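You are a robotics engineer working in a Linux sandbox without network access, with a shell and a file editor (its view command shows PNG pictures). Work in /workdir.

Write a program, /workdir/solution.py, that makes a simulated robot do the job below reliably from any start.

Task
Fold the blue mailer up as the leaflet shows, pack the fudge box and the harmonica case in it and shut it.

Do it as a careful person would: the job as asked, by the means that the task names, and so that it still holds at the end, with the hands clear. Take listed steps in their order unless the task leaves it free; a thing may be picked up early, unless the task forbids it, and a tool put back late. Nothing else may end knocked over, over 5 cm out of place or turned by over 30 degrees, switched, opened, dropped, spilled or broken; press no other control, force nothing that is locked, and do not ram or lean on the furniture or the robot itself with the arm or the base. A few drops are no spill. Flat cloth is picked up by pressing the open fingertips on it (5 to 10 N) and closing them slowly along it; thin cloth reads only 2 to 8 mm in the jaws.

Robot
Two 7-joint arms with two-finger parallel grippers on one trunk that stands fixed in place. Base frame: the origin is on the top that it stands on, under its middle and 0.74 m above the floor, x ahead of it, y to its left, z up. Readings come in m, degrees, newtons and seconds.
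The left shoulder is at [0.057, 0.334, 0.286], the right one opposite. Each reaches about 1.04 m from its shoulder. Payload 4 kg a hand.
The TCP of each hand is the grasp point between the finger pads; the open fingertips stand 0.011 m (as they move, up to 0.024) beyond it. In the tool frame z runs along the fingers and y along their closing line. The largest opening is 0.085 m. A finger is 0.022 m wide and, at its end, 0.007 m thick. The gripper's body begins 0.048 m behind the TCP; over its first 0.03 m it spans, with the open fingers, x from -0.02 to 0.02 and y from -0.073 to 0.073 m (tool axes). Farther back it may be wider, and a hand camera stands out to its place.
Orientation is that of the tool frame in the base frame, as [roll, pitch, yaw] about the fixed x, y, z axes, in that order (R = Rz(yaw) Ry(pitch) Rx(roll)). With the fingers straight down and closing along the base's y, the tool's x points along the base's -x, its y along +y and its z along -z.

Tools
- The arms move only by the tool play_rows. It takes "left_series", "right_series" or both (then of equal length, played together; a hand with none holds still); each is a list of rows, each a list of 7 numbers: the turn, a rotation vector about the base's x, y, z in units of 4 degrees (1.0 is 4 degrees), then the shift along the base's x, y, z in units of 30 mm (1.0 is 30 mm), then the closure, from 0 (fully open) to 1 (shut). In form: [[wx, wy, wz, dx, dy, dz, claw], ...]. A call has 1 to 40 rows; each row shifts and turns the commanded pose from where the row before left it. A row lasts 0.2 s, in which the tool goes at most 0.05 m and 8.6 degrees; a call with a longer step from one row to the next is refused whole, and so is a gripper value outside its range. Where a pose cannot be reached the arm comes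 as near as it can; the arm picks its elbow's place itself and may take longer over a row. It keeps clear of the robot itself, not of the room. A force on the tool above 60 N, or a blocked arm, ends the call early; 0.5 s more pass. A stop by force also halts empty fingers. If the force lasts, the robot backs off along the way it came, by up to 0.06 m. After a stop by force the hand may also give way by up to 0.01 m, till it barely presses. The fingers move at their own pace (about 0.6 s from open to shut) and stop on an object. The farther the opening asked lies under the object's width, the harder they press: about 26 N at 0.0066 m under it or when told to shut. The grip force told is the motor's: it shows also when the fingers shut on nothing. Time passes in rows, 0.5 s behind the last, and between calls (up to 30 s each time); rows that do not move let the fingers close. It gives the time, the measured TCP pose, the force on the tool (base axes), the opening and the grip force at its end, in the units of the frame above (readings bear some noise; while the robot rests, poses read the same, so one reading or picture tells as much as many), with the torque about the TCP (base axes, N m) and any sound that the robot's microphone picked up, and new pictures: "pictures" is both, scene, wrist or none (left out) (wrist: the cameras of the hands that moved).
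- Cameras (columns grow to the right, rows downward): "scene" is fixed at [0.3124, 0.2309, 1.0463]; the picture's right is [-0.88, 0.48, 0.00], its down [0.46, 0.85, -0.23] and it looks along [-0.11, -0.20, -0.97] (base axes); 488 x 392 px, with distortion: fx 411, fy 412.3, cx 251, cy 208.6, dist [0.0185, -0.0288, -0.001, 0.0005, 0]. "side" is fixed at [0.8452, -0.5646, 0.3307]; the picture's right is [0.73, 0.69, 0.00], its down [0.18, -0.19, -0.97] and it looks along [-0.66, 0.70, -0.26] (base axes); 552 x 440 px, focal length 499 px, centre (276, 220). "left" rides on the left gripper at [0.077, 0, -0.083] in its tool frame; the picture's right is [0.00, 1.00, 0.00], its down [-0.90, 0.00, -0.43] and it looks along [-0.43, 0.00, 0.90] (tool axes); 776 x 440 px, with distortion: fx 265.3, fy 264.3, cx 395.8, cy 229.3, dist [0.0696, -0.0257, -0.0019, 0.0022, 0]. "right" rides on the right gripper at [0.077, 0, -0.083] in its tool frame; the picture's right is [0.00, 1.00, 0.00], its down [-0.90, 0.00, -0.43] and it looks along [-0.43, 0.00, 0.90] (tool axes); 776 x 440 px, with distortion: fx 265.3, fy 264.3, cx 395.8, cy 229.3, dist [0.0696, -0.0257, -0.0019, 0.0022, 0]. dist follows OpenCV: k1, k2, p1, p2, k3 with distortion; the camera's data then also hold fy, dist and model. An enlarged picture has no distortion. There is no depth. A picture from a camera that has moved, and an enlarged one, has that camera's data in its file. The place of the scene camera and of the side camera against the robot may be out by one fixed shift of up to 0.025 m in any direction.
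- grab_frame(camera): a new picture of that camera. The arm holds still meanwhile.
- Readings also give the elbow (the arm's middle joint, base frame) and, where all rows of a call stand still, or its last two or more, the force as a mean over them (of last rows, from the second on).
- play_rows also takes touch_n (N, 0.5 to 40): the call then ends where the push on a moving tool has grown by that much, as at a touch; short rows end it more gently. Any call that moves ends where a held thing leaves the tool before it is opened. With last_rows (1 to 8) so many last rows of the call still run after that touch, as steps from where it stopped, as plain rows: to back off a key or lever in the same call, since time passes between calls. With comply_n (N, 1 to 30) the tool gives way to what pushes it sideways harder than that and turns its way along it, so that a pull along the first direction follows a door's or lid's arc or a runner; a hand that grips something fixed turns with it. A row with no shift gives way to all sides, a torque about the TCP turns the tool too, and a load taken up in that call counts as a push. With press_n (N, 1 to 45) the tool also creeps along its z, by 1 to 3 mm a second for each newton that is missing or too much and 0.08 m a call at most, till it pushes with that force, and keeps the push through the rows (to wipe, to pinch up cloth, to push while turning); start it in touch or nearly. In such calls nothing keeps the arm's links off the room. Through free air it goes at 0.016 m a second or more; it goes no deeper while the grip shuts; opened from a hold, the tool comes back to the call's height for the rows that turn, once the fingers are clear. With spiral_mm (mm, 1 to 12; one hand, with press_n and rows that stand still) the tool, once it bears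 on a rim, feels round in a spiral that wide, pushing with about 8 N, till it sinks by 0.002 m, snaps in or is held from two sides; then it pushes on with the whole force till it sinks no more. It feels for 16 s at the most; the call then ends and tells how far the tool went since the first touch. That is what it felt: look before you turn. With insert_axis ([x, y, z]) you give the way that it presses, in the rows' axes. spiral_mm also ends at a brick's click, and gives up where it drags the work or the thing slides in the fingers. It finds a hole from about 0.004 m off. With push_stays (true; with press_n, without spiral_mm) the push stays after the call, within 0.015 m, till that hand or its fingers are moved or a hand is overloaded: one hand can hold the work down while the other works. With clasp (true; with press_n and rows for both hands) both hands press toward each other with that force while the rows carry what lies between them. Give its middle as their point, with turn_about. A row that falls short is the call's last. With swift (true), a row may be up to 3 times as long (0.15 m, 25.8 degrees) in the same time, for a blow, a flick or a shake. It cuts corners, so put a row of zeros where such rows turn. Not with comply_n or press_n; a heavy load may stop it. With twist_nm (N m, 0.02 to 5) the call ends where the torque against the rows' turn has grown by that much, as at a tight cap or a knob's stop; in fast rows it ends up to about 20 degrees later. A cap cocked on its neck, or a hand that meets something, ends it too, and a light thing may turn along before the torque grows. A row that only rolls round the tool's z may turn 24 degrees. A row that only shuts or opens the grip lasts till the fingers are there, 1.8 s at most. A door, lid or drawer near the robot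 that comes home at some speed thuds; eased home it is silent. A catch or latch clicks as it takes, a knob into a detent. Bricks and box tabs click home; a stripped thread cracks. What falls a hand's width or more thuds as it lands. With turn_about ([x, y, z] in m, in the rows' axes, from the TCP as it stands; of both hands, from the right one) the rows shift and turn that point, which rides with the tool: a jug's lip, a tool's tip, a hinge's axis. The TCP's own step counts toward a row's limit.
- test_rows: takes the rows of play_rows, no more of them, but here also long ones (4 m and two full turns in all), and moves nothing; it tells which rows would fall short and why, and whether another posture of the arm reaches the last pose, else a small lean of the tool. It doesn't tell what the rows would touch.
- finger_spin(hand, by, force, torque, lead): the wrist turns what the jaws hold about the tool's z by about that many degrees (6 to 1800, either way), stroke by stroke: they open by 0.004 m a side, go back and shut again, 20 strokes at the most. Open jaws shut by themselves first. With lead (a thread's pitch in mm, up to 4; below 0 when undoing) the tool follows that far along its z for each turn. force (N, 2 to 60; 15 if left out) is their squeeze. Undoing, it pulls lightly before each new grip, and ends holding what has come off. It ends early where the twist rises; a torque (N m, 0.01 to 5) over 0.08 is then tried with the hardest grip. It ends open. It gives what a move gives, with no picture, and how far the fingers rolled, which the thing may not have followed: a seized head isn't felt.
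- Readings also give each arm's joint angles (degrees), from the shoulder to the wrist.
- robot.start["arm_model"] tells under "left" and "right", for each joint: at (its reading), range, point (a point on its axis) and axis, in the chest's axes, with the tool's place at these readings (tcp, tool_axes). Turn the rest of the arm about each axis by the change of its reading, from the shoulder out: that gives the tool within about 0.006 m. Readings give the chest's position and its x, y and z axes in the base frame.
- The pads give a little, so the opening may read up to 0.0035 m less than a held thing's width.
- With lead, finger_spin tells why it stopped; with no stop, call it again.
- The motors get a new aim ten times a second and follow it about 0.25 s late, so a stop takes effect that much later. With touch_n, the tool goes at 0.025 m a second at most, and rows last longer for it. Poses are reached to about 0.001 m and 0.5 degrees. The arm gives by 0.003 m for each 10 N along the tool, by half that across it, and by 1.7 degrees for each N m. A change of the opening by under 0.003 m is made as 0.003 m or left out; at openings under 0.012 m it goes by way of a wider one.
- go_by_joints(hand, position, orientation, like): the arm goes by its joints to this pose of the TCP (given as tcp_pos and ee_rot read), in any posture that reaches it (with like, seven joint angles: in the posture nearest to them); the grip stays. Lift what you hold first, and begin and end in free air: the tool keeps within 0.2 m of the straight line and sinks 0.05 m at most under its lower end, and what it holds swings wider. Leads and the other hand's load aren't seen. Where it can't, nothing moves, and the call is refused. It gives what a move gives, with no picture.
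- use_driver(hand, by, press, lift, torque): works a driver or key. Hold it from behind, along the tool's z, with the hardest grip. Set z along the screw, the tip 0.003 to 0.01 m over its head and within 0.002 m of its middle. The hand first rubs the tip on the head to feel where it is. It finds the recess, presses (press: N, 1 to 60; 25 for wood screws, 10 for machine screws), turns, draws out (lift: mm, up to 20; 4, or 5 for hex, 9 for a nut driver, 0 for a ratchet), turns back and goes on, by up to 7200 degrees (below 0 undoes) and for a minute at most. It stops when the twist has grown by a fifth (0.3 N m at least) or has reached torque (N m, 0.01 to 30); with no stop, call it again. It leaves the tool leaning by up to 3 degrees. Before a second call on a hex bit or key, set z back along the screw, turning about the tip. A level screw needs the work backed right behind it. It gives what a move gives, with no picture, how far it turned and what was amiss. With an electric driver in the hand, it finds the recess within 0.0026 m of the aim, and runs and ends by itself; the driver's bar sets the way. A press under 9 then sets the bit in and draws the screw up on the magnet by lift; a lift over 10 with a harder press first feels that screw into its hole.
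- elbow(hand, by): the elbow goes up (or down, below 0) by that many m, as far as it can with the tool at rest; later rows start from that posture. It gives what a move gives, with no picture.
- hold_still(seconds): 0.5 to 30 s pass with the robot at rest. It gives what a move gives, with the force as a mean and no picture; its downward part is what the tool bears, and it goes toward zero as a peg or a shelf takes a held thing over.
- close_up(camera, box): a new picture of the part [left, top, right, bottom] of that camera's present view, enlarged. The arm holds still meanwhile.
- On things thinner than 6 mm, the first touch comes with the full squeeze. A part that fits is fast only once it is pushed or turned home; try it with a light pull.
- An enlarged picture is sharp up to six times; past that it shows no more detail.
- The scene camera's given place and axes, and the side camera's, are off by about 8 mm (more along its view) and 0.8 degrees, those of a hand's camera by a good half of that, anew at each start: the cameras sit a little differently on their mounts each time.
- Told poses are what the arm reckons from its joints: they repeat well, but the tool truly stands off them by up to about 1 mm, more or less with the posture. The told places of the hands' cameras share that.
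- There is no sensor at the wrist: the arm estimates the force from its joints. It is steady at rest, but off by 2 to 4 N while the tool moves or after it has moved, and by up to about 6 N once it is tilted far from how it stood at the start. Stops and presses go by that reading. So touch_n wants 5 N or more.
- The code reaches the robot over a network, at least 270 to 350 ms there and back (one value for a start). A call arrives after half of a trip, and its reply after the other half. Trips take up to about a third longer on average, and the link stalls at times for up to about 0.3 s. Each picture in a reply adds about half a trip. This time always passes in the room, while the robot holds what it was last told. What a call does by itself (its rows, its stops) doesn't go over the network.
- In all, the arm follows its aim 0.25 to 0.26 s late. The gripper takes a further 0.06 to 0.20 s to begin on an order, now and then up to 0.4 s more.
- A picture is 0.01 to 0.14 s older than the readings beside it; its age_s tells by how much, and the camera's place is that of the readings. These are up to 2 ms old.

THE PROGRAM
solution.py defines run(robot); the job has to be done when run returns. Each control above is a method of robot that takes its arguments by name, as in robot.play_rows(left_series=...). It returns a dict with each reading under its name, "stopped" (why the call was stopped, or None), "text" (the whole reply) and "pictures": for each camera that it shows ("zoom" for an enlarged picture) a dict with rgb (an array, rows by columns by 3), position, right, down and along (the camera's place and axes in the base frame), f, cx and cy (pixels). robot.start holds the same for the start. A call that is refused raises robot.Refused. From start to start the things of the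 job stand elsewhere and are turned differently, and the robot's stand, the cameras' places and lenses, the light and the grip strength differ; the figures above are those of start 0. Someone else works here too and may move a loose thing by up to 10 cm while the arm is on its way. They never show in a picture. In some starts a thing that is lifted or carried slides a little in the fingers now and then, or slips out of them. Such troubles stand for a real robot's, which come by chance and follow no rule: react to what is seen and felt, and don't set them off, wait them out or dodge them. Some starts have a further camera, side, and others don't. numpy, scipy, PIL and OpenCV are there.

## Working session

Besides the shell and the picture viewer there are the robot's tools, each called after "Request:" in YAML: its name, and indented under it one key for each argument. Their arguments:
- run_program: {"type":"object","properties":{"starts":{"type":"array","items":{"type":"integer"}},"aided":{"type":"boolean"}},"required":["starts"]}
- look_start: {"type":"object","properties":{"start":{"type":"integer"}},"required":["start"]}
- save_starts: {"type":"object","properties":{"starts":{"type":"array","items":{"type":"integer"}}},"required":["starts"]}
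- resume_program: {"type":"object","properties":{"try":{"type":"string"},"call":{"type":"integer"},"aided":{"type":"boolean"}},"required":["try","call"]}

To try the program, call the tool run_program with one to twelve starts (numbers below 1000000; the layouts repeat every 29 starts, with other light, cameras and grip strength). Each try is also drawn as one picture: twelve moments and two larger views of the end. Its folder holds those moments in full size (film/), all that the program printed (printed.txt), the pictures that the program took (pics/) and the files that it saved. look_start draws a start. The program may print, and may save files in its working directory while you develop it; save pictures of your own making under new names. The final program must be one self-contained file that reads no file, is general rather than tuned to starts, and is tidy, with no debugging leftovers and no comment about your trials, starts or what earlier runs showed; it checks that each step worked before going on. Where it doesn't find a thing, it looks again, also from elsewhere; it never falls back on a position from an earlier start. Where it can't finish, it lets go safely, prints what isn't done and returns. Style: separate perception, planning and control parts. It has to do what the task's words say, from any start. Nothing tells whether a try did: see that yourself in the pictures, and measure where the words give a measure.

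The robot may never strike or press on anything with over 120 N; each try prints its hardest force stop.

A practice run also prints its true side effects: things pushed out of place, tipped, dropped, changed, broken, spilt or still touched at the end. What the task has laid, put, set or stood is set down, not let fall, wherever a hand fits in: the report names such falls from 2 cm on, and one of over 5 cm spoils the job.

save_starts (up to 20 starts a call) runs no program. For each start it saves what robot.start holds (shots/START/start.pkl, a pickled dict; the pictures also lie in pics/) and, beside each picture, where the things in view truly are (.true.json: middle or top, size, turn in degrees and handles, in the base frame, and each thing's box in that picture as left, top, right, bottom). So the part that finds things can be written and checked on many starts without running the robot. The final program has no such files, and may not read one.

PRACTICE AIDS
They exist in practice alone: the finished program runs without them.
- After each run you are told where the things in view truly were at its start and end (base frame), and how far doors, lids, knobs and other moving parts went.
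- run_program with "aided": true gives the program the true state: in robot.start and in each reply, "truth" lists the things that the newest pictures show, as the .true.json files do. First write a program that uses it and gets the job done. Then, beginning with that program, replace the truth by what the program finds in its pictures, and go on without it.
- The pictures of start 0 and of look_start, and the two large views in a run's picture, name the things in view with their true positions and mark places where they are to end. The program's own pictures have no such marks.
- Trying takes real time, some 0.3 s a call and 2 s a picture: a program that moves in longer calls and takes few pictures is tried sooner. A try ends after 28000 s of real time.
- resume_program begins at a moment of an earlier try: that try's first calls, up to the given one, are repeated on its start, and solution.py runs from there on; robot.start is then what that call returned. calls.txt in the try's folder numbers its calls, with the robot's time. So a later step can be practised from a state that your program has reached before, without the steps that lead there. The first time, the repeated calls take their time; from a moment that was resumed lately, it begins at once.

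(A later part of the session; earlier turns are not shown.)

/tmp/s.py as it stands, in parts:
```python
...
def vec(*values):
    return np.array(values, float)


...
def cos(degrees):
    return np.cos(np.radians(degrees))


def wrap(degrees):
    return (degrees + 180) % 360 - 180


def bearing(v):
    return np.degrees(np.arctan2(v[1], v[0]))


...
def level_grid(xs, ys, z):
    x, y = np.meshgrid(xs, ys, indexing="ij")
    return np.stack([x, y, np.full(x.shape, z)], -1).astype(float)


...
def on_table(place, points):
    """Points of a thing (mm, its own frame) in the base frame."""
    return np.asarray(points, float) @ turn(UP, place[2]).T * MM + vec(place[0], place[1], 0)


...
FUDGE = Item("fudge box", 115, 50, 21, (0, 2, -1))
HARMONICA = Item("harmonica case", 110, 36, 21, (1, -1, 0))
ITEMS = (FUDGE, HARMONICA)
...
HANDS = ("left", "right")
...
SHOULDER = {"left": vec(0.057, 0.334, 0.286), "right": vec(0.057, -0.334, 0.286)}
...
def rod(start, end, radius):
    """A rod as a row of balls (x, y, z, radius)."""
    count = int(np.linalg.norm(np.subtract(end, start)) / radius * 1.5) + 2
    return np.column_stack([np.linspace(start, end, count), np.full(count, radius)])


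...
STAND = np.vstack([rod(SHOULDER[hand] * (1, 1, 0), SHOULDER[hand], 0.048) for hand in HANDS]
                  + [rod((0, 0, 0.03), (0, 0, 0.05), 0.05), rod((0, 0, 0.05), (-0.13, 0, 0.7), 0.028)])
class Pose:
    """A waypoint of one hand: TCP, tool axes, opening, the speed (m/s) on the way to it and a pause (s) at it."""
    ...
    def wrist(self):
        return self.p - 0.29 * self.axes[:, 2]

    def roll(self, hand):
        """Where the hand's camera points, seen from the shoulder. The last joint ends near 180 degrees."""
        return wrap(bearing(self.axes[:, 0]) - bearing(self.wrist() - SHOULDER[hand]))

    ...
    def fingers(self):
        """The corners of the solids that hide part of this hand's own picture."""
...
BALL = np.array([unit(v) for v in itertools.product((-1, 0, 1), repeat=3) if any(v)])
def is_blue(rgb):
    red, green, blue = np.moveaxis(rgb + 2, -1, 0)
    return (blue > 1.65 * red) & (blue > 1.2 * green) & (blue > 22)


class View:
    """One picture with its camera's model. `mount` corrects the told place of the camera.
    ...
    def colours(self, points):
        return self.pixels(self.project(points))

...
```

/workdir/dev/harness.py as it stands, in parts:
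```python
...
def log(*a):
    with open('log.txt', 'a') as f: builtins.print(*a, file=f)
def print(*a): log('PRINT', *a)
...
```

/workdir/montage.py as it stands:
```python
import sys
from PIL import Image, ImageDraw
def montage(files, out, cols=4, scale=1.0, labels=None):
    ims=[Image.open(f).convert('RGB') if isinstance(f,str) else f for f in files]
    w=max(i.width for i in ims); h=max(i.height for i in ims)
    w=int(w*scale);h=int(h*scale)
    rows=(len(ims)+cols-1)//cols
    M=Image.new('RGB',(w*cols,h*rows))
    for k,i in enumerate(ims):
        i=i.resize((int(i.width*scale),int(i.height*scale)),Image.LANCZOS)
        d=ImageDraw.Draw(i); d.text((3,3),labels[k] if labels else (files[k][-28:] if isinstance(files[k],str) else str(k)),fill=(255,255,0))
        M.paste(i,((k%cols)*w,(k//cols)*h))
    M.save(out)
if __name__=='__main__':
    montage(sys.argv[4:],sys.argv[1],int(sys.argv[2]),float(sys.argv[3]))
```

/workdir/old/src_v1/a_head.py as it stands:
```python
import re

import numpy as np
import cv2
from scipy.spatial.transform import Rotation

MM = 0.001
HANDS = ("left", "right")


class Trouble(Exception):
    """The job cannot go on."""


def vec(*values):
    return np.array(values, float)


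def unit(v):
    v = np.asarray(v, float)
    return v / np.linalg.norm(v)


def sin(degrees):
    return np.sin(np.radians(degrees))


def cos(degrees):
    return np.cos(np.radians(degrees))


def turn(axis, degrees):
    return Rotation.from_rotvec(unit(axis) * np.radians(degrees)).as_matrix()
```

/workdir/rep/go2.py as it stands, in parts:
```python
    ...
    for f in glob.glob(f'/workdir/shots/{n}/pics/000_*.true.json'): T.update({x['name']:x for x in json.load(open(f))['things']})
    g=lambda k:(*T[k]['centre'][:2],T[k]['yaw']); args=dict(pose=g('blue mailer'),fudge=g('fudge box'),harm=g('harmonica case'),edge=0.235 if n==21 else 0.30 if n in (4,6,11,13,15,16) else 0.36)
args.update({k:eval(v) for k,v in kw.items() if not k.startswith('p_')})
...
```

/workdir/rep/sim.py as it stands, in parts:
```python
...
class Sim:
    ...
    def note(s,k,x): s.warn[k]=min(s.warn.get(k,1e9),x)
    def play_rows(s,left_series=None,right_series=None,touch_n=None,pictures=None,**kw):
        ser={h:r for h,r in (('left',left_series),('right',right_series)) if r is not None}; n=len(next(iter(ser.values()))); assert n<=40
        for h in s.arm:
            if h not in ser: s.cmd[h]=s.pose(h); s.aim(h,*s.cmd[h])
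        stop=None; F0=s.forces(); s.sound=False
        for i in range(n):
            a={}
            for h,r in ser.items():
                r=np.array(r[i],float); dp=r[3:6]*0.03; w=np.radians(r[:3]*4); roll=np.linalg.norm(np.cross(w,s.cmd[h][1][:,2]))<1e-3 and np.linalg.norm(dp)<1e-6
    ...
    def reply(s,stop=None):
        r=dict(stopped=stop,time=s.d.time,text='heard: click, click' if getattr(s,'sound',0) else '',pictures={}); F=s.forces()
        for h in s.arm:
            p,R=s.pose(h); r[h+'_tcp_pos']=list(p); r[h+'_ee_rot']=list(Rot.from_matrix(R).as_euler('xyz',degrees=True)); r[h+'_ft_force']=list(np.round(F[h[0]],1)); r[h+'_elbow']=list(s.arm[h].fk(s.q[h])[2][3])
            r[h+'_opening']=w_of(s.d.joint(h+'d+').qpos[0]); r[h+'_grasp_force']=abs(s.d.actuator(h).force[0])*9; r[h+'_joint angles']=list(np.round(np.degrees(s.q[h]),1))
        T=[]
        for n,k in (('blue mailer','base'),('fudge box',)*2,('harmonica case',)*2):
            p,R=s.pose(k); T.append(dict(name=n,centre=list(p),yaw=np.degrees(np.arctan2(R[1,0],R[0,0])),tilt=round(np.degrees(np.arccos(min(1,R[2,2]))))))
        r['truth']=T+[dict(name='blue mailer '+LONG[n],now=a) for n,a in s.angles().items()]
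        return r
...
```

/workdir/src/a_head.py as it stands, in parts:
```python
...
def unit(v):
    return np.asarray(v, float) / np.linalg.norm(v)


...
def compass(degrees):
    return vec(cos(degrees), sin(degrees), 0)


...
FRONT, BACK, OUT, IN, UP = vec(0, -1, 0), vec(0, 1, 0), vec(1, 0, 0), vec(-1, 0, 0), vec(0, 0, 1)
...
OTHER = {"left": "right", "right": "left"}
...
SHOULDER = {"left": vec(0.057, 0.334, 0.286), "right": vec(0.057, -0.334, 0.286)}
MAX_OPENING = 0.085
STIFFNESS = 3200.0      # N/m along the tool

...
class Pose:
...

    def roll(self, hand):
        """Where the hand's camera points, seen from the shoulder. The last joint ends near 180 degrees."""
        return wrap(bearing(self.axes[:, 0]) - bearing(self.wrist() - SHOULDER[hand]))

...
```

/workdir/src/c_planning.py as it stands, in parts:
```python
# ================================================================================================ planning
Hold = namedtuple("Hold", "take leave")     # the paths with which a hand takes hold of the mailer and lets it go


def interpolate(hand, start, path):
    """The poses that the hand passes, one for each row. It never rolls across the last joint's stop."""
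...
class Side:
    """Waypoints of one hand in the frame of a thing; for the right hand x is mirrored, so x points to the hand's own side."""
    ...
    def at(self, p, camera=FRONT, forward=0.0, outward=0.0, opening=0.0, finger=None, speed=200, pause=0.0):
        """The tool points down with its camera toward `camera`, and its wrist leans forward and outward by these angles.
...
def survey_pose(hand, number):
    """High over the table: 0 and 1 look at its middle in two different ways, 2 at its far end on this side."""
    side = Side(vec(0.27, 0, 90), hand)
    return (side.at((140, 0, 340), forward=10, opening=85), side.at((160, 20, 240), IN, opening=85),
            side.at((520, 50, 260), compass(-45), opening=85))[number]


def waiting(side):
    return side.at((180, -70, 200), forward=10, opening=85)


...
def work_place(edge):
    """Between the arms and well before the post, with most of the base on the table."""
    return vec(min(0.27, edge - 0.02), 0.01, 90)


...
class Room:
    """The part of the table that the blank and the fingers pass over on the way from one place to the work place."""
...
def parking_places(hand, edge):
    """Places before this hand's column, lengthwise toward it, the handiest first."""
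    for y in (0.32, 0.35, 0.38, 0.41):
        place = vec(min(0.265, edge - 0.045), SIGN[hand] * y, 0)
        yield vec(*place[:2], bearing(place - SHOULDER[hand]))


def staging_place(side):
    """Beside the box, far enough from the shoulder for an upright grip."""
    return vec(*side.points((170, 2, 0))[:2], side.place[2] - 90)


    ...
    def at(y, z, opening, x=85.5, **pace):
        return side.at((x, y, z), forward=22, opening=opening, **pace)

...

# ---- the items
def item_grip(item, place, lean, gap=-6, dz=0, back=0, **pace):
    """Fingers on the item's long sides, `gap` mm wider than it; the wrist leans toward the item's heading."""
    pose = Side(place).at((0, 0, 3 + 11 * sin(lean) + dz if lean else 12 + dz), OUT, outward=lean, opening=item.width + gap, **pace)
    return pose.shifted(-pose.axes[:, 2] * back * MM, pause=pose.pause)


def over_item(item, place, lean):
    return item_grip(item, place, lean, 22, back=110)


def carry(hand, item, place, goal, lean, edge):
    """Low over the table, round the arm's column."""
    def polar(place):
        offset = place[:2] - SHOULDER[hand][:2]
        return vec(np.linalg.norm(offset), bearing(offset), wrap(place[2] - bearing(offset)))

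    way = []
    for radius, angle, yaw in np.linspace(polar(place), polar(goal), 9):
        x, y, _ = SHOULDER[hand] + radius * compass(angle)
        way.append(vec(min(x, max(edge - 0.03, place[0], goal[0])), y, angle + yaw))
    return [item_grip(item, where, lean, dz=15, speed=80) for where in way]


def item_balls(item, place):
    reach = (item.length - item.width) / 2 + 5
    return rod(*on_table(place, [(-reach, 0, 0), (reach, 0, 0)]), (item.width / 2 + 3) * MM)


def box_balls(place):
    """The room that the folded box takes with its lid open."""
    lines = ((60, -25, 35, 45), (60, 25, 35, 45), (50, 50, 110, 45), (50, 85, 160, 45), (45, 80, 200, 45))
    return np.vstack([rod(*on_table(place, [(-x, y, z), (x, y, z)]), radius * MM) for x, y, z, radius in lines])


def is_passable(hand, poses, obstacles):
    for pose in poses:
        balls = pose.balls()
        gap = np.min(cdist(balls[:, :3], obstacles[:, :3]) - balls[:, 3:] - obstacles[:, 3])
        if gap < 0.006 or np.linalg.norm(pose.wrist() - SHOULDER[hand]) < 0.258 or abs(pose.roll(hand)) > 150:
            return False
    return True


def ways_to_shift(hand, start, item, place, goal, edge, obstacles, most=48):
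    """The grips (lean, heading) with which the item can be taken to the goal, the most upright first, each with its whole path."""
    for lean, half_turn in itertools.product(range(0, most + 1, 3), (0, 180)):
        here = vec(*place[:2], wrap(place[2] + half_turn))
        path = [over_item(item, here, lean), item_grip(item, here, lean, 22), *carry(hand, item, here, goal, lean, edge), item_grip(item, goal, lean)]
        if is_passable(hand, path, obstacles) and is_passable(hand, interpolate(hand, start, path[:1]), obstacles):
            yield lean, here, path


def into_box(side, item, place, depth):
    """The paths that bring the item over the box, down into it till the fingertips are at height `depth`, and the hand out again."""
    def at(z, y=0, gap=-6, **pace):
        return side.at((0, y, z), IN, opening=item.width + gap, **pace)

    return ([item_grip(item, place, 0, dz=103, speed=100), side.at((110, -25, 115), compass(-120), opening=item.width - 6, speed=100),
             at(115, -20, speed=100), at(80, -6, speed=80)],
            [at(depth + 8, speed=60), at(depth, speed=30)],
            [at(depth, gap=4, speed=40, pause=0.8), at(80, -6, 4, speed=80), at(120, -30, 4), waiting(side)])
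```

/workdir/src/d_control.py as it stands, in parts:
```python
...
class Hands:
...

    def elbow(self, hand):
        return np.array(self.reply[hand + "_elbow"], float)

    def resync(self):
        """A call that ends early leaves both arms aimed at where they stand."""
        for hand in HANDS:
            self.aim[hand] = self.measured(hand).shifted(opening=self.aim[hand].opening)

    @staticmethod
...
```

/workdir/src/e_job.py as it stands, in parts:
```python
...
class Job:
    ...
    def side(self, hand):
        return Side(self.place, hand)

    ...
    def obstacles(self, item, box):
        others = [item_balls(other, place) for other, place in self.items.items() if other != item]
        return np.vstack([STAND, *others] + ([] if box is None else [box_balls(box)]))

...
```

```bash
cd /workdir; cat > dev/vw.py <<'E'
"""offline helpers: load saved views"""
import sys, glob, pickle, cv2, numpy as np
exec(''.join(open(f).read() for f in sorted(glob.glob('/workdir/src/[a-c]*.py'))))
np.set_printoptions(precision=3, suppress=True, linewidth=200)
def load(path, mount=None):
    d = pickle.load(open(path, 'rb')); pic = dict(d['pic']); pic['rgb'] = cv2.imdecode(np.frombuffer(pic['rgb'], np.uint8), 1)
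    v = View(d['cam'], pic, d['mount'] if mount is None else mount); h, w = v.rgb.shape[:2]
    v.rgb[np.unpackbits(d['mask'])[:h * w].reshape(h, w) > 0] = np.nan; v.d = d; return v
def tpose(v, name):
    m = v.d['truth'].get(name); return None if m is None else vec(m['centre'][0], m['centre'][1], m['yaw'])
def show(v, scale=1, mask=True):
    im = np.asarray(v.picture['rgb']).astype(float).copy()
    if mask: m = np.isnan(v.rgb[..., 0]); im[m] = im[m] * .6 + vec(70, 0, 70)
    return cv2.resize(np.clip(im, 0, 255).astype(np.uint8), None, fx=scale, fy=scale, interpolation=cv2.INTER_AREA if scale < 1 else cv2.INTER_CUBIC)
def sheet(ims, cols, name='/workdir/v/a.png'):
    h = max(i.shape[0] for i in ims); w = max(i.shape[1] for i in ims); rows = -(-len(ims) // cols)
    S = np.zeros((rows * h, cols * w, 3), np.uint8)
    for k, i in enumerate(ims): S[k // cols * h:k // cols * h + i.shape[0], k % cols * w:k % cols * w + i.shape[1]] = i
    cv2.imwrite(name, S[..., ::-1])
if __name__ == '__main__':
    folder = sys.argv[1]; ks = [int(k) for k in sys.argv[2].split(',')]; sc = float(sys.argv[3]) if len(sys.argv) > 3 else 1
    sheet([show(load(f'/workdir/runs/{folder}/view{k:03d}.pkl'), sc) for k in ks], int(sys.argv[4]) if len(sys.argv) > 4 else 2)
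E
python3 dev/vw.py 046_start2 1,2,3,4
```

```text
(no output)
```

View /workdir/v/a.png

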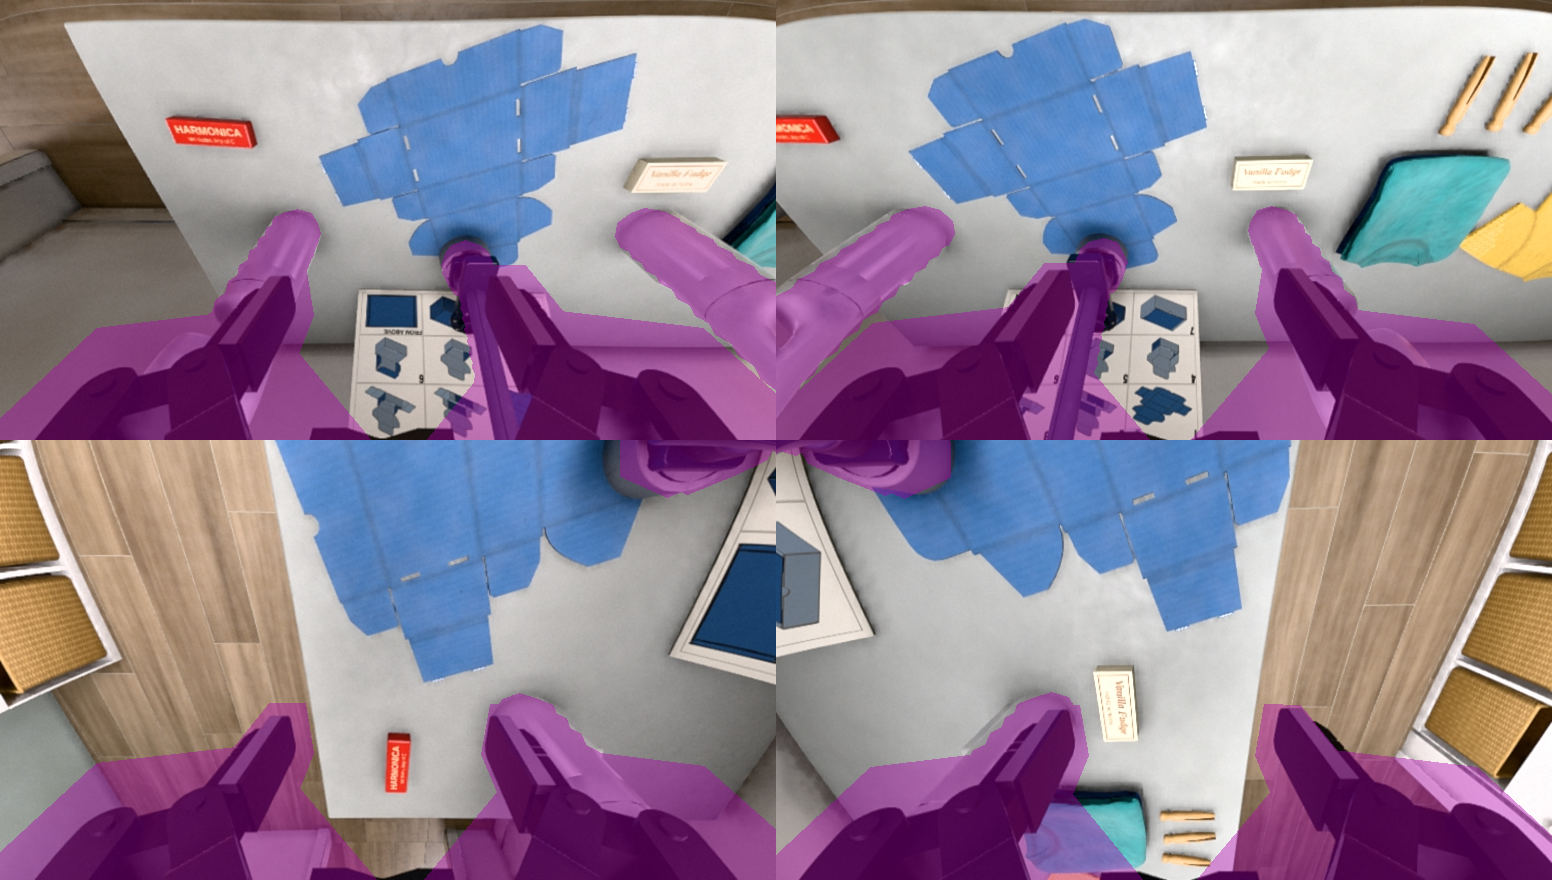

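```bash
cd /workdir; ls runs | tr '\n' ' ' | cut -c1-1500; echo; ls shots/0 shots/0/pics; sed -n 1,40p dev/pt.py; ls runs/022_* | head -20
```

```text
003_start21 004_start12 005_start10 006_start12 007_start12 008_start12 009_start12 010_start12 011_start12 012_start12 013_start12 014_start12 015_start12 016_start12 017_start12 018_start12 019_start12 020_start12 021_start12 022_start10 022_start15 022_start21 022_start27 023_start12 024_start12 025_start12 026_start12 027_start12 028_start12 029_start12 030_start12 031_start12 032_start12 033_start12 034_start12 035_start12 036_start12 037_start12 038_start12 039_start12 039_start2 040_start12 041_start12 042_start12 043_start12 044_start12 045_start12 046_start11 046_start15 046_start2 046_start24 

shots/0:
pics
start.pkl

shots/0/pics:
000_left.json
000_left.png
000_left.true.json
000_right.json
000_right.png
000_right.true.json
000_scene.json
000_scene.png
000_scene.true.json
000_side.json
000_side.png
000_side.true.json
import sys,glob,pickle,time,json; sys.path[:0]=['/workdir','/workdir/dev']
exec(open('/workdir/src/a_head.py').read()+open('/workdir/src/b_perception.py').read())
from PIL import Image
from montage import montage
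import vis0
np.set_printoptions(precision=4, suppress=True, linewidth=200)
def fingers(p,R,w):
    tip=-0.033+np.sqrt(0.0575**2-(w/2-0.0055)**2); S=[]
    for s in (1,-1):
        S.append([(x,s*y,z) for x in (-.014,.014) for y in (w/2-.003,w/2+.012) for z in (tip+.003,tip-.04)])
        S.append([(x,s*y,z) for x in (-.023,.023) for y,z in ((w/2-.003,tip-.033),(w/2+.036,tip-.04),(.076,-.06),(0,-.06))])
    return [p+np.array(q)@R.T for q in S]
def overlay(v,edges,place,scale=1):
    im=np.nan_to_num(v.rgb,nan=128).astype(np.uint8); im=cv2.resize(im,None,fx=scale,fy=scale)
    E=placed(edges,place); seen,uv,_=v.blue_edges(E,0.002)
    for s,u in zip(seen,v.project(E[0])):
        if np.abs(u).max()<2000: cv2.circle(im,tuple(int(x) for x in (u+.5)*scale),1,(0,255,0) if s else (255,0,0),-1)
    return Image.fromarray(im)
runs/022_start10:
calls.txt
film
film.png
log.txt
pics
printed.txt
solution.py
views.pkl

runs/022_start15:
calls.txt
film
film.png
log.txt
pics
printed.txt
solution.py
views.pkl
```

```bash
cd /workdir; cat > dev/col.py <<'E'
exec(open('/workdir/dev/vw.py').read().split("if __name__")[0])
import json
def shot_views(s):
    d = pickle.load(open(f'/workdir/shots/{s}/start.pkl', 'rb')); out = []
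    for cam in ('left', 'right', 'scene'):
        t = json.load(open(f'/workdir/shots/{s}/pics/000_{cam}.true.json')); t = t['things'] if isinstance(t, dict) else t
        hidden = [b[:3] + BALL * b[3] for b in STAND]
        for h in HANDS:
            pose = Pose(d[h + '_tcp_pos'], Rotation.from_euler('xyz', d[h + '_ee_rot'], degrees=True).as_matrix(), .085); el = np.array(d[h + '_elbow'])
            balls = [rod(SHOULDER[h], el, .05), rod(el, pose.wrist(), .05)]
            if h == cam: hidden += pose.fingers()
            else: balls.append(pose.balls())
            hidden += [b[:3] + BALL * b[3] for b in np.vstack(balls)]
        v = View(cam, d['pictures'][cam], np.zeros(6), hidden); v.d = dict(truth={x['name'].replace('blue mailer ', ''): x for x in t}); out.append(v)
    return out
if __name__ == '__main__':
  for s in range(32):
    for v in shot_views(s):
        p = tpose(v, 'fudge box')
        if p is None or v.camera != 'right': continue
        c = v.colours(on_table(p, level_grid(np.linspace(-45, 45, 20), np.linspace(-17, 17, 10), 21))).reshape(-1, 3)
        if np.isnan(c[:, 0]).mean() > .5: continue
        T = v.colours(level_grid(np.arange(0, .3, .01), np.arange(-.45, .45, .01), 0)).reshape(-1, 3); T = T[~is_blue(T)]
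        f, t = np.nanmean(c, 0), np.nanmedian(T, 0)
        print(s, v.camera, f.round(), t.round(), 'yellow %.3f %.3f' % (np.log(f[0] / f[2]), np.log(t[0] / t[2])))
E
python3 dev/col.py
```

```text
7 right [247. 238. 221.] [169. 177. 186.] yellow 0.110 -0.094
22 right [198. 191. 179.] [142. 149. 155.] yellow 0.103 -0.088
24 right [233. 200. 167.] [168. 156. 144.] yellow 0.334 0.156
28 right [235. 218. 186.] [163. 165. 152.] yellow 0.238 0.070
```

```bash
cd /workdir; cat rep/go2.py | head -60; cat /tmp/ik.py | head -50
```

```text
"""python3 go2.py [from=k] [to=k] [name=x] [layout=n] [p_key=v] [simkey=v]: runs the job on the replica; states are saved as st/NAME_k.pkl."""
import sys,os,glob,pickle,time,json
sys.path[:0]=['/workdir/rep','/workdir']; os.chdir('/workdir/rep'); os.makedirs('st',exist_ok=True)
from sim import Sim
from montage import montage
from PIL import Image
kw=dict(a.split('=',1) for a in sys.argv[1:]); name=kw.pop('name','a'); load=kw.pop('load',name); cols=int(kw.pop('cols',4)); erect=kw.pop('erect',None)
P={k[2:]:eval(v) for k,v in kw.items() if k.startswith('p_')}; P.setdefault('tries',1)
for k in ('from','to'):
    if k in kw: P[k]=int(kw.pop(k))
args={}
if 'layout' in kw:
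    n=int(kw.pop('layout')); T={}
    for f in glob.glob(f'/workdir/shots/{n}/pics/000_*.true.json'): T.update({x['name']:x for x in json.load(open(f))['things']})
    g=lambda k:(*T[k]['centre'][:2],T[k]['yaw']); args=dict(pose=g('blue mailer'),fudge=g('fudge box'),harm=g('harmonica case'),edge=0.235 if n==21 else 0.30 if n in (4,6,11,13,15,16) else 0.36)
args.update({k:eval(v) for k,v in kw.items() if not k.startswith('p_')})
s=Sim(**args); st=pickle.load(open(f'st/{load}_{P["from"]}.pkl','rb')) if P.get('from') and not erect else None
if st: s.load(st[0])
g={'P':P}; exec(compile(''.join(open(f).read() for f in sorted(glob.glob('/workdir/src/[a-e]*.py'))+['/workdir/dev/harness.py']),'prog','exec'),g)
g['log']=print; t=time.time(); job=g['DevJob'](s)
job.saver=lambda k: pickle.dump((s.save(),job.dump()),open(f'st/{name}_{k}.pkl','wb'))
if st: job.restore(st[1])
if erect:
    import numpy as np
    for n in s.names:
        if n[1:] in ('FE', 'BE', 'OW', 'WT', 'IW') or n in ('FW', 'BW', 'lid'):
            i = s.names.index(n); a = -12 if n=='lid' else 88 if len(n) == 2 else 90; s.d.qpos[s.qa[i]] = np.radians(a); s.set[i] = a - 3; s.peak[i] = 145 if a>0 else 30
    s.latched = {'R': True, 'L': True}; s.crease(0); s.steps(1000); job.tap.hold_still(seconds=0.1); job.take_stock(); job.hands.move(*([g['waiting'](job.side(h))] for h in g['HANDS']))
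try: job.run()
finally:
    if job.shots: montage([Image.fromarray(i) for _,i in job.shots],'/workdir/v/a.png',cols,1.0,[t for t,_ in job.shots])
print('wall %.0fs'%(time.time()-t))
exec(open('/workdir/dev/pt.py').read())
sys.path.insert(0,'/workdir/rep'); from kin import Arm, segdist
exec(open('/workdir/src/c_control.py').read()+open('/workdir/src/d_frame.py').read())
A={h:Arm(h) for h in HANDS}
def nat(h,pose):
    w=pose.p-0.3*pose.axes[:,2]-SHOULDER[h]; best=None
    for j7 in (-120,0,120):
        q,e=A[h].ik(pose.p,pose.axes,np.radians([-bearing(w),15,0,120,0,45,j7]),80)
        if e<1e-3:
            c=abs(q[2])+abs(q[4])*.3
            if best is None or c<best[0]: best=(c,q)
    return None if best is None else np.round(np.degrees(best[1])).astype(int).tolist()
if __name__=='__main__':
  for h,s in (('left',1),('right',-1)):
    S=Side((0.27,0,90),s); print(h,nat(h,S.at((140,0,340),camera=FRONT,forward=10,opening=85)),nat(h,S.at((160,20,240),camera=IN,opening=85)),nat(h,S.at((130,0,200),camera=OUT,opening=85)))
  for n in range(29):
    T={}
    for cam in ('scene','left','right','side'):
        try: T.update({x['name']:x for x in json.load(open(f'/workdir/shots/{n}/pics/000_{cam}.true.json'))['things']})
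        except FileNotFoundError: pass
    for it,h in ((FUDGE,'right'),(HARMONICA,'left')):
        t=T[it.name]; out=[]
        for d in (0,180):
            S=Side((*t['centre'][:2],t['yaw']+d),1)
            for lean in range(0,66,3):
                P=S.at((0,0,3+11*sin(lean)),camera=OUT,outward=lean,opening=60)
                if np.linalg.norm(P.p-0.3*P.axes[:,2]-SHOULDER[h])>0.258: break
            else: continue
            cam=OUT if lean<=27 else IN
            P=S.at((0,0,3+11*sin(lean)),camera=cam,outward=lean,opening=60); out.append((lean,round(wrap(t['yaw']+d)),round(wrist_roll(h,P)),nat(h,P)))
        out.sort(key=lambda o:o[0]); print(n,h[0],t['centre'][:2],*[o for o in out if o[0]<=out[0][0]+12])
```

```bash
cd /workdir; cat > dev/plan.py <<'E'
exec(open('/workdir/dev/vw.py').read().split("if __name__")[0])
import json
def layout(n):
    T = {}
    for f in glob.glob(f'/workdir/shots/{n}/pics/000_*.true.json'): T.update({x['name']: x for x in json.load(open(f))['things']})
    g = lambda k: vec(*T[k]['centre'][:2], T[k]['yaw'])
    return g('blue mailer'), {FUDGE: g('fudge box'), HARMONICA: g('harmonica case')}, 0.235 if n == 21 else 0.32 if n in (4, 6, 11, 13, 15, 16) else 0.37
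fm = lambda p: f'({p[0]*1000:.0f},{p[1]*1000:.0f},{p[2]:.0f})'
if __name__ == '__main__':
  for n in range(29):
    place, items, edge = layout(n); room = Room(place, edge); out = []
    for item in ITEMS:
        hand = 'left' if items[item][1] > 0 else 'right'; side = Side(work_place(edge), hand)
        w = next(ways_to_shift(hand, waiting(side), item, items[item], staging_place(side), edge, np.vstack([STAND, box_balls(side.place)])), None)
        gap = room.gap(item, items[item]); s = f'{item.name[:1]}{fm(items[item])} gap {gap*1000:.0f} handy {w and w[0]}'
        if w is None or gap < .008:
            goal = next((p for p in parking_places(hand, edge) if room.gap(item, p) > 0.015), None)
            w = None if goal is None else next(ways_to_shift(hand, survey_pose(hand, 0), item, items[item], goal, edge, STAND), None)
            s += f' PARK {"NOROOM" if goal is None else fm(goal)} lean {w[0] if w else "FAIL"}'
        out.append(s)
    print(n, fm(place), ' | '.join(out))
E
python3 dev/plan.py
```

```text
0 (236,10,57) f(219,-310,-24) gap 35 handy 21 | h(257,391,-53) gap 76 handy 18
1 (200,124,95) f(138,-212,-21) gap 10 handy 39 | h(255,435,45) gap 34 handy 9
2 (226,34,107) f(174,-298,-90) gap 10 handy None PARK (265,-320,4) lean 39 | h(246,406,-93) gap 90 handy 21
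3 (205,-25,116) f(170,-403,-115) gap 107 handy 42 | h(196,250,-13) gap 0 handy 21 PARK (265,320,-4) lean 21
4 (162,117,116) f(123,-216,-155) gap 6 handy 27 PARK (265,-320,4) lean 27 | h(204,455,-137) gap 85 handy 15
5 (211,-19,114) f(257,-307,29) gap 18 handy 12 | h(288,268,4) gap 0 handy 6 PARK (265,320,-4) lean 9
6 (166,154,88) f(69,-172,-34) gap 18 handy None PARK (265,-320,4) lean FAIL | h(257,479,123) gap 69 handy 12
7 (237,97,119) f(227,-320,112) gap 18 handy 30 | h(208,441,-16) gap 112 handy 21
8 (260,55,119) f(211,-350,-89) gap 52 handy 39 | h(283,412,75) gap 94 handy 6
9 (223,97,97) f(72,-207,-32) gap 47 handy None PARK (265,-320,4) lean FAIL | h(255,404,96) gap 24 handy 21
10 (257,104,83) f(96,-209,55) gap 12 handy None PARK (265,-320,4) lean 27 | h(180,355,180) gap 4 handy 27 PARK (265,380,12) lean 27
11 (164,186,82) f(12,-136,157) gap 12 handy None PARK (265,-320,4) lean FAIL | h(202,479,-42) gap 26 handy 30
12 (217,-21,88) f(185,-355,39) gap 56 handy 30 | h(286,326,147) gap 20 handy 6
13 (177,138,81) f(66,-151,-65) gap 0 handy None PARK (265,-320,4) lean FAIL | h(210,475,119) gap 60 handy 21
14 (260,-41,75) f(268,-342,-63) gap 18 handy 15 | h(229,325,113) gap 8 handy 27
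15 (167,-111,81) f(181,-385,-15) gap 13 handy 27 | h(8,172,94) gap 16 handy None PARK (265,320,-4) lean FAIL
16 (155,77,102) f(198,-301,-93) gap 4 handy None PARK (265,-320,4) lean 36 | h(219,339,-155) gap 4 handy 21 PARK (265,320,-4) lean 21
17 (214,-32,101) f(225,-379,-129) gap 63 handy 27 | h(254,284,-138) gap 0 handy 18 PARK (265,320,-4) lean 18
18 (207,123,93) f(40,-151,-2) gap 6 handy None PARK (265,-320,4) lean 42 | h(220,429,171) gap 58 handy 18
19 (242,64,95) f(4,-212,74) gap 50 handy None PARK (265,-320,4) lean 30 | h(236,364,4) gap 58 handy 15
20 (240,-23,116) f(219,-389,14) gap 110 handy 21 | h(191,364,167) gap 74 handy 27
21 (109,151,88) f(102,-195,158) gap 0 handy 45 PARK (190,-320,6) lean 45 | h(4,445,-157) gap 71 handy 48
22 (262,-90,105) f(247,-449,115) gap 74 handy 9 | h(114,152,-84) gap 0 handy None PARK (265,320,-4) lean 15
23 (239,71,63) f(180,-206,165) gap 0 handy 24 PARK (265,-320,4) lean 24 | h(285,414,97) gap 69 handy 12
24 (218,-27,125) f(258,-375,-7) gap 104 handy 12 | h(317,238,-92) gap 0 handy 0 PARK (265,320,-4) lean 9
25 (210,-49,82) f(206,-410,-134) gap 76 handy 33 | h(80,219,40) gap 36 handy None PARK (265,320,-4) lean FAIL
26 (213,-65,96) f(195,-400,70) gap 46 handy 39 | h(257,363,-174) gap 80 handy 12
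27 (239,13,128) f(271,-320,84) gap 20 handy 24 | h(277,397,91) gap 82 handy 15
28 (238,68,70) f(256,-297,102) gap 0 handy 33 PARK (265,-320,4) lean 33 | h(165,432,134) gap 116 handy 42
```

```bash
cd /workdir; cat > /tmp/why.py <<'E'
exec(open('/workdir/dev/plan.py').read().split("if __name__ == '__main__':\n  for n")[0])
def stats(hand, poses):
    g=[];w=[];r=[]
    for pose in poses:
        b=pose.balls(); D=cdist(b[:,:3],STAND[:,:3])-b[:,3:]-STAND[:,3]; i,j=np.unravel_index(D.argmin(),D.shape); g.append((round(D.min()*1000),int(i),int(j))); w.append(np.linalg.norm(pose.wrist()-SHOULDER[hand])); r.append(abs(pose.roll(hand)))
    k=int(np.argmin([x[0] for x in g])); return f'gap{g[k]}@{k} w{min(w)*1000:.0f}@{np.argmin(w)} roll{max(r):.0f}'
print(len(STAND))
for n,item in ((6,FUDGE),(9,FUDGE),(11,FUDGE),(13,FUDGE),(15,HARMONICA),(25,HARMONICA)):
    place,items,edge=layout(n); p=items[item]; hand='left' if p[1]>0 else 'right'; goal=next(parking_places(hand,edge)); print(n,fm(p))
    for h in (0,180):
        here=vec(*p[:2],wrap(p[2]+h))
        if cos(here[2]-bearing(p-SHOULDER[hand]))<0: continue
        for lean in range(9,49,6):
            path=[over_item(item,here,lean),item_grip(item,here,lean,22),*carry(hand,item,here,goal,lean,edge),item_grip(item,goal,lean)]
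            print('   ',here[2],lean,stats(hand,path),'|',stats(hand,interpolate(hand,survey_pose(hand,0),path[:1])))
E
python3 /tmp/why.py
```

```text
59
6 (69,-172,-34)
    146.0 9 gap(51, 10, 21)@3 w192@1 roll48 | gap(48, 10, 32)@15 w240@17 roll44
    146.0 15 gap(30, 4, 34)@0 w214@1 roll41 | gap(30, 10, 31)@15 w265@17 roll37
    146.0 21 gap(11, 4, 34)@0 w237@1 roll37 | gap(9, 4, 34)@16 w291@17 roll32
    146.0 27 gap(-6, 18, 40)@0 w261@1 roll33 | gap(-19, 18, 41)@16 w318@17 roll32
    146.0 33 gap(-20, 18, 35)@3 w285@1 roll30 | gap(-49, 18, 41)@15 w345@17 roll32
    146.0 39 gap(-49, 18, 34)@3 w310@1 roll27 | gap(-68, 18, 40)@14 w369@14 roll33
    146.0 45 gap(-72, 18, 33)@3 w334@1 roll25 | gap(-67, 16, 37)@14 w388@12 roll33
9 (72,-207,-32)
    148.0 9 gap(22, 7, 12)@1 w156@1 roll48 | gap(35, 7, 15)@17 w211@17 roll44
    148.0 15 gap(26, 7, 12)@1 w177@1 roll41 | gap(48, 7, 15)@17 w233@17 roll35
    148.0 21 gap(30, 7, 12)@1 w201@1 roll35 | gap(43, 4, 34)@16 w258@17 roll31
    148.0 27 gap(32, 18, 35)@3 w225@1 roll31 | gap(14, 18, 41)@15 w285@17 roll31
    148.0 33 gap(3, 18, 35)@3 w250@1 roll28 | gap(-15, 18, 41)@14 w312@17 roll32
    148.0 39 gap(-23, 18, 34)@3 w275@1 roll25 | gap(-43, 18, 40)@14 w338@15 roll32
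    148.0 45 gap(-43, 18, 33)@3 w300@1 roll23 | gap(-64, 18, 40)@13 w359@14 roll33
11 (12,-136,157)
    157.0 9 gap(12, 10, 26)@3 w235@1 roll45 | gap(9, 10, 33)@15 w279@18 roll42
    157.0 15 gap(-1, 4, 29)@3 w258@1 roll40 | gap(-5, 4, 36)@16 w305@18 roll36
    157.0 21 gap(-18, 4, 29)@3 w282@1 roll36 | gap(-21, 4, 36)@15 w332@17 roll32
    157.0 27 gap(-41, 18, 36)@3 w306@1 roll33 | gap(-42, 18, 43)@14 w356@15 roll32
    157.0 33 gap(-47, 18, 35)@3 w330@1 roll30 | gap(-58, 18, 42)@14 w375@13 roll32
    157.0 39 gap(-40, 16, 32)@3 w354@1 roll28 | gap(-70, 17, 41)@13 w390@11 roll33
    157.0 45 gap(-45, 9, 26)@4 w378@1 roll26 | gap(-61, 15, 37)@13 w402@10 roll33
13 (66,-151,-65)
    115.0 9 gap(11, 10, 21)@1 w228@1 roll22 | gap(16, 10, 30)@13 w275@13 roll31
    115.0 15 gap(-5, 10, 30)@0 w256@1 roll20 | gap(-5, 10, 30)@13 w308@13 roll31
    115.0 21 gap(-23, 10, 29)@0 w285@1 roll17 | gap(-23, 10, 29)@13 w341@13 roll32
    115.0 27 gap(-46, 9, 33)@0 w313@1 roll16 | gap(-46, 9, 33)@13 w372@12 roll32
    115.0 33 gap(-37, 14, 33)@0 w340@1 roll15 | gap(-37, 14, 33)@13 w397@10 roll32
    115.0 39 gap(-48, 13, 31)@0 w367@1 roll14 | gap(-48, 13, 31)@13 w417@8 roll33
    115.0 45 gap(-55, 12, 29)@0 w392@1 roll13 | gap(-55, 12, 29)@14 w431@8 roll33
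15 (8,172,94)
    -86.0 9 gap(20, 10, 21)@1 w217@1 roll16 | gap(23, 10, 31)@10 w267@10 roll32
    -86.0 15 gap(3, 4, 34)@0 w246@1 roll14 | gap(3, 4, 34)@10 w301@10 roll32
    -86.0 21 gap(-15, 4, 33)@0 w276@1 roll13 | gap(-15, 4, 33)@10 w334@9 roll32
    -86.0 27 gap(-20, 4, 33)@0 w305@1 roll11 | gap(-20, 4, 33)@10 w362@8 roll33
    -86.0 33 gap(-27, 10, 21)@1 w333@1 roll10 | gap(-16, 13, 32)@10 w386@7 roll33
    -86.0 39 gap(-38, 4, 26)@1 w360@1 roll10 | gap(-25, 12, 30)@10 w406@6 roll33
    -86.0 45 gap(-48, 4, 25)@1 w386@1 roll9 | gap(-29, 12, 29)@10 w421@6 roll34
25 (80,219,40)
    -140.0 9 gap(19, 2, 2)@1 w149@1 roll44 | gap(33, 2, 5)@16 w208@16 roll40
    -140.0 15 gap(24, 2, 2)@1 w172@1 roll37 | gap(48, 2, 5)@16 w231@16 roll32
    -140.0 21 gap(28, 2, 2)@1 w197@1 roll32 | gap(49, 9, 34)@15 w257@16 roll31
    -140.0 27 gap(21, 18, 40)@0 w222@1 roll28 | gap(14, 18, 41)@15 w284@16 roll31
    -140.0 33 gap(3, 18, 40)@0 w248@1 roll25 | gap(-17, 18, 41)@14 w312@16 roll32
    -140.0 39 gap(-15, 18, 34)@3 w274@1 roll22 | gap(-48, 18, 40)@14 w339@15 roll32
    -140.0 45 gap(-41, 18, 33)@3 w299@2 roll21 | gap(-62, 18, 39)@13 w362@13 roll33
```

```bash
cd /workdir; python3 - <<'E'
import re
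p='src/a_head.py'; s=open(p).read()
s=s.replace('''MAX_OPENING = 0.085
''','''UPPER_ARM, FOREARM = 0.421, 0.314
MAX_OPENING = 0.085
''')
s=s.replace('''    def roll(self, hand):''','''    def elbow(self, hand):
        """Where the elbow is when it points up."""
        span = self.wrist() - SHOULDER[hand]
        length, along = np.linalg.norm(span), unit(span)
        part = min((UPPER_ARM ** 2 - FOREARM ** 2 + length ** 2) / (2 * length), UPPER_ARM)
        return SHOULDER[hand] + along * part + unit(UP - along * along[2]) * np.sqrt(UPPER_ARM ** 2 - part ** 2)

    def roll(self, hand):''')
open(p,'w').write(s)
p='src/c_planning.py'; s=open(p).read()
a=s.index('def carry('); b=s.index('def item_balls')
s=s[:a]+'''def carry(item, place, goal, lean, edge):
    """Low over the table, round the column of the arm on that side."""
    column = SHOULDER[hand_beside(goal)]

    def polar(place):
        offset = place[:2] - column[:2]
        return vec(np.linalg.norm(offset), bearing(offset), place[2])

    start, end = polar(place), polar(goal)
    end[2] = start[2] + end[1] - start[1] + wrap(end[2] - end[1] - start[2] + start[1])
    way = []
    for radius, angle, yaw in np.linspace(start, end, 9):
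        x, y, _ = column + radius * compass(angle)
        way.append(vec(min(x, max(edge - 0.03, place[0], goal[0])), y, yaw))
    return [item_grip(item, where, lean, dz=15, speed=80) for where in way]


'''+s[b:]
a=s.index('def is_passable('); b=s.index('def into_box')
s=s[:a]+'''def is_passable(hand, poses, obstacles):
    for pose in poses:
        elbow = pose.elbow(hand)
        balls = np.vstack([pose.balls(), rod(elbow, pose.wrist(), 0.048), rod(elbow, (elbow + SHOULDER[hand]) / 2, 0.05)])
        gap = np.min(cdist(balls[:, :3], obstacles[:, :3]) - balls[:, 3:] - obstacles[:, 3])
        if gap < 0.006 or not 0.258 < np.linalg.norm(pose.wrist() - SHOULDER[hand]) < 0.715 or abs(pose.roll(hand)) > 150:
            return False
    return True


def arm_balls(hand, pose):
    return np.vstack([rod(SHOULDER[hand], pose.elbow(hand), 0.06), rod(pose.elbow(hand), pose.wrist(), 0.06), pose.balls()])


def ways_to_shift(stands, item, place, goal, edge, obstacles):
    """The ways in which the item can be taken to the goal, the most upright grips first.
    `stands` has for each hand that may do it the poses of both hands beforehand."""
    for lean, hand, turns in itertools.product(range(0, 49, 3), stands, itertools.product((0, 180), repeat=2)):
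        here, there = (vec(*where[:2], wrap(where[2] + half_turn)) for where, half_turn in zip((place, goal), turns))
        path = [over_item(item, here, lean), item_grip(item, here, lean, 22), *carry(item, here, there, lean, edge),
                item_grip(item, there, lean), over_item(item, there, lean)]
        around = np.vstack([obstacles, arm_balls(OTHER[hand], stands[hand][OTHER[hand]])])
        if is_passable(hand, path, around) and is_passable(hand, interpolate(hand, stands[hand][hand], path[:1]), around):
            yield Way(hand, lean, here, there, path)


'''+s[b:]
s=s.replace('''let it go
''','''let it go
Way = namedtuple("Way", "hand lean place goal path")    # of shifting an item; the places' yaw is the heading of the grip
''',1)
s=s.replace('''# ---- the items
''','''# ---- the items
def hand_beside(place):
    return "left" if place[1] > 0 else "right"


''')
s=s.replace('''def waiting(side):''','''def aside(hand):
    return Side(vec(0.27, 0, 90), hand).at((650, 0, 300), compass(-45), opening=85)


def waiting(side):''')
open(p,'w').write(s)
E
cat > dev/plan.py <<'E'
exec(open('/workdir/dev/vw.py').read().split("if __name__")[0])
import json, time
def layout(n):
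    T = {}
    for f in glob.glob(f'/workdir/shots/{n}/pics/000_*.true.json'): T.update({x['name']: x for x in json.load(open(f))['things']})
    g = lambda k: vec(*T[k]['centre'][:2], T[k]['yaw'])
    return g('blue mailer'), {FUDGE: g('fudge box'), HARMONICA: g('harmonica case')}, 0.235 if n == 21 else 0.32 if n in (4, 6, 11, 13, 15, 16) else 0.37
fm = lambda p: f'({p[0]*1000:.0f},{p[1]*1000:.0f},{p[2]:.0f})'
if __name__ == '__main__':
  for n in range(29):
    place, items, edge = layout(n); room = Room(place, edge); out = []; t = time.time()
    for item in ITEMS:
        hand = hand_beside(items[item]); side = Side(work_place(edge), hand)
        w = next(ways_to_shift({hand: {h: waiting(Side(side.place, h)) for h in HANDS}}, item, items[item], staging_place(side), edge, np.vstack([STAND, box_balls(side.place)])), None)
        gap = room.gap(item, items[item]); s = f'{item.name[:1]}{fm(items[item])} gap {gap*1000:.0f} handy {w and w.lean}'
        if w is None or w.lean > 30 or gap < .008:
            goal = next((p for p in parking_places(hand, edge) if room.gap(item, p) > 0.015), None)
            ws = [next(ways_to_shift({h: {h: survey_pose(h, 0), OTHER[h]: aside(OTHER[h])}}, item, items[item], goal, edge, STAND), None) for h in (hand, OTHER[hand])]
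            s += f' PARK {fm(goal)} ' + ' '.join(f'{w.hand[0]}{w.lean}/{w.place[2]:.0f}>{w.goal[2]:.0f}' if w else 'FAIL' for w in ws)
        out.append(s)
    print(n, ' | '.join(out), '%.1fs' % (time.time() - t))
E
python3 dev/plan.py
```

```text
Traceback (most recent call last):
  File "/workdir/dev/plan.py", line 14, in <module>
    w = next(ways_to_shift({hand: {h: waiting(Side(side.place, h)) for h in HANDS}}, item, items[item], staging_place(side), edge, np.vstack([STAND, box_balls(side.place)])), None)
  File "<string>", line 874, in ways_to_shift
NameError: name 'Way' is not defined
```

```bash
cd /workdir; python3 - <<'E'
p='src/c_planning.py'; s=open(p).read()
s=s.replace('''and lets it go
''','''and lets it go
Way = namedtuple("Way", "hand lean place goal path")    # of shifting an item; the places' yaw is the heading of the grip
''',1)
open(p,'w').write(s)
E
python3 dev/plan.py
```

```text
0 f(219,-310,-24) gap 35 handy 21 | h(257,391,-53) gap 76 handy 18 0.1s
1 f(138,-212,-21) gap 10 handy 39 PARK (265,-320,4) r39/-21>4 l0/-21>4 | h(255,435,45) gap 34 handy 9 0.2s
2 f(174,-298,-90) gap 10 handy None PARK (265,-320,4) r39/90>4 FAIL | h(246,406,-93) gap 90 handy 21 0.3s
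3 f(170,-403,-115) gap 107 handy 42 PARK (265,-320,4) r42/-115>4 FAIL | h(196,250,-13) gap 0 handy 21 PARK (265,320,-4) l21/-13>-4 r0/-13>-4 0.4s
4 f(123,-216,-155) gap 6 handy 27 PARK (265,-320,4) r27/25>4 l0/25>4 | h(204,455,-137) gap 85 handy 15 0.2s
5 f(257,-307,29) gap 18 handy 12 | h(288,268,4) gap 0 handy 6 PARK (265,320,-4) l9/4>-4 r0/4>-4 0.1s
6 f(69,-172,-34) gap 18 handy None PARK (265,-320,4) FAIL l0/-34>4 | h(257,479,123) gap 69 handy 12 0.2s
7 f(227,-320,112) gap 18 handy 30 | h(208,441,-16) gap 112 handy 21 0.1s
8 f(211,-350,-89) gap 52 handy 39 PARK (265,-320,4) r39/-89>4 FAIL | h(283,412,75) gap 94 handy 6 0.3s
9 f(72,-207,-32) gap 47 handy None PARK (265,-320,4) FAIL l0/148>-176 | h(255,404,96) gap 24 handy 21 0.2s
10 f(96,-209,55) gap 12 handy None PARK (265,-320,4) r27/55>4 l0/55>4 | h(180,355,180) gap 4 handy 27 PARK (265,380,12) l27/0>12 FAIL 0.3s
11 f(12,-136,157) gap 12 handy None PARK (265,-320,4) FAIL l0/157>-176 | h(202,479,-42) gap 26 handy 30 0.2s
12 f(185,-355,39) gap 56 handy 30 | h(286,326,147) gap 20 handy 6 0.1s
13 f(66,-151,-65) gap 0 handy None PARK (265,-320,4) FAIL l0/-65>4 | h(210,475,119) gap 60 handy 21 0.2s
14 f(268,-342,-63) gap 18 handy 15 | h(229,325,113) gap 8 handy 27 0.1s
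15 f(181,-385,-15) gap 13 handy 27 | h(8,172,94) gap 16 handy None PARK (265,320,-4) FAIL r0/94>176 0.2s
16 f(198,-301,-93) gap 4 handy None PARK (265,-320,4) r36/87>4 l0/-93>4 | h(219,339,-155) gap 4 handy 21 PARK (265,320,-4) l21/25>-4 r0/-155>176 0.3s
17 f(225,-379,-129) gap 63 handy 27 | h(254,284,-138) gap 0 handy 18 PARK (265,320,-4) l18/42>-4 r0/-138>176 0.1s
18 f(40,-151,-2) gap 6 handy None PARK (265,-320,4) r42/-2>4 l0/-2>4 | h(220,429,171) gap 58 handy 18 0.2s
19 f(4,-212,74) gap 50 handy None PARK (265,-320,4) r30/74>4 FAIL | h(236,364,4) gap 58 handy 15 0.3s
20 f(219,-389,14) gap 110 handy 21 | h(191,364,167) gap 74 handy 27 0.1sTraceback (most recent call last):
  File "/workdir/dev/plan.py", line 18, in <module>
    ws = [next(ways_to_shift({h: {h: survey_pose(h, 0), OTHER[h]: aside(OTHER[h])}}, item, items[item], goal, edge, STAND), None) for h in (hand, OTHER[hand])]
          ~~~~^^^^^^^^^^^^^^^^^^^^^^^^^^^^^^^^^^^^^^^^^^^^^^^^^^^^^^^^^^^^^^^^^^^^^^^^^^^^^^^^^^^^^^^^^^^^^^^^^^^^^^^^^^^^^^^^^^^
  File "<string>", line 870, in ways_to_shift
  File "<string>", line 870, in <genexpr>
TypeError: 'NoneType' object is not subscriptable
```

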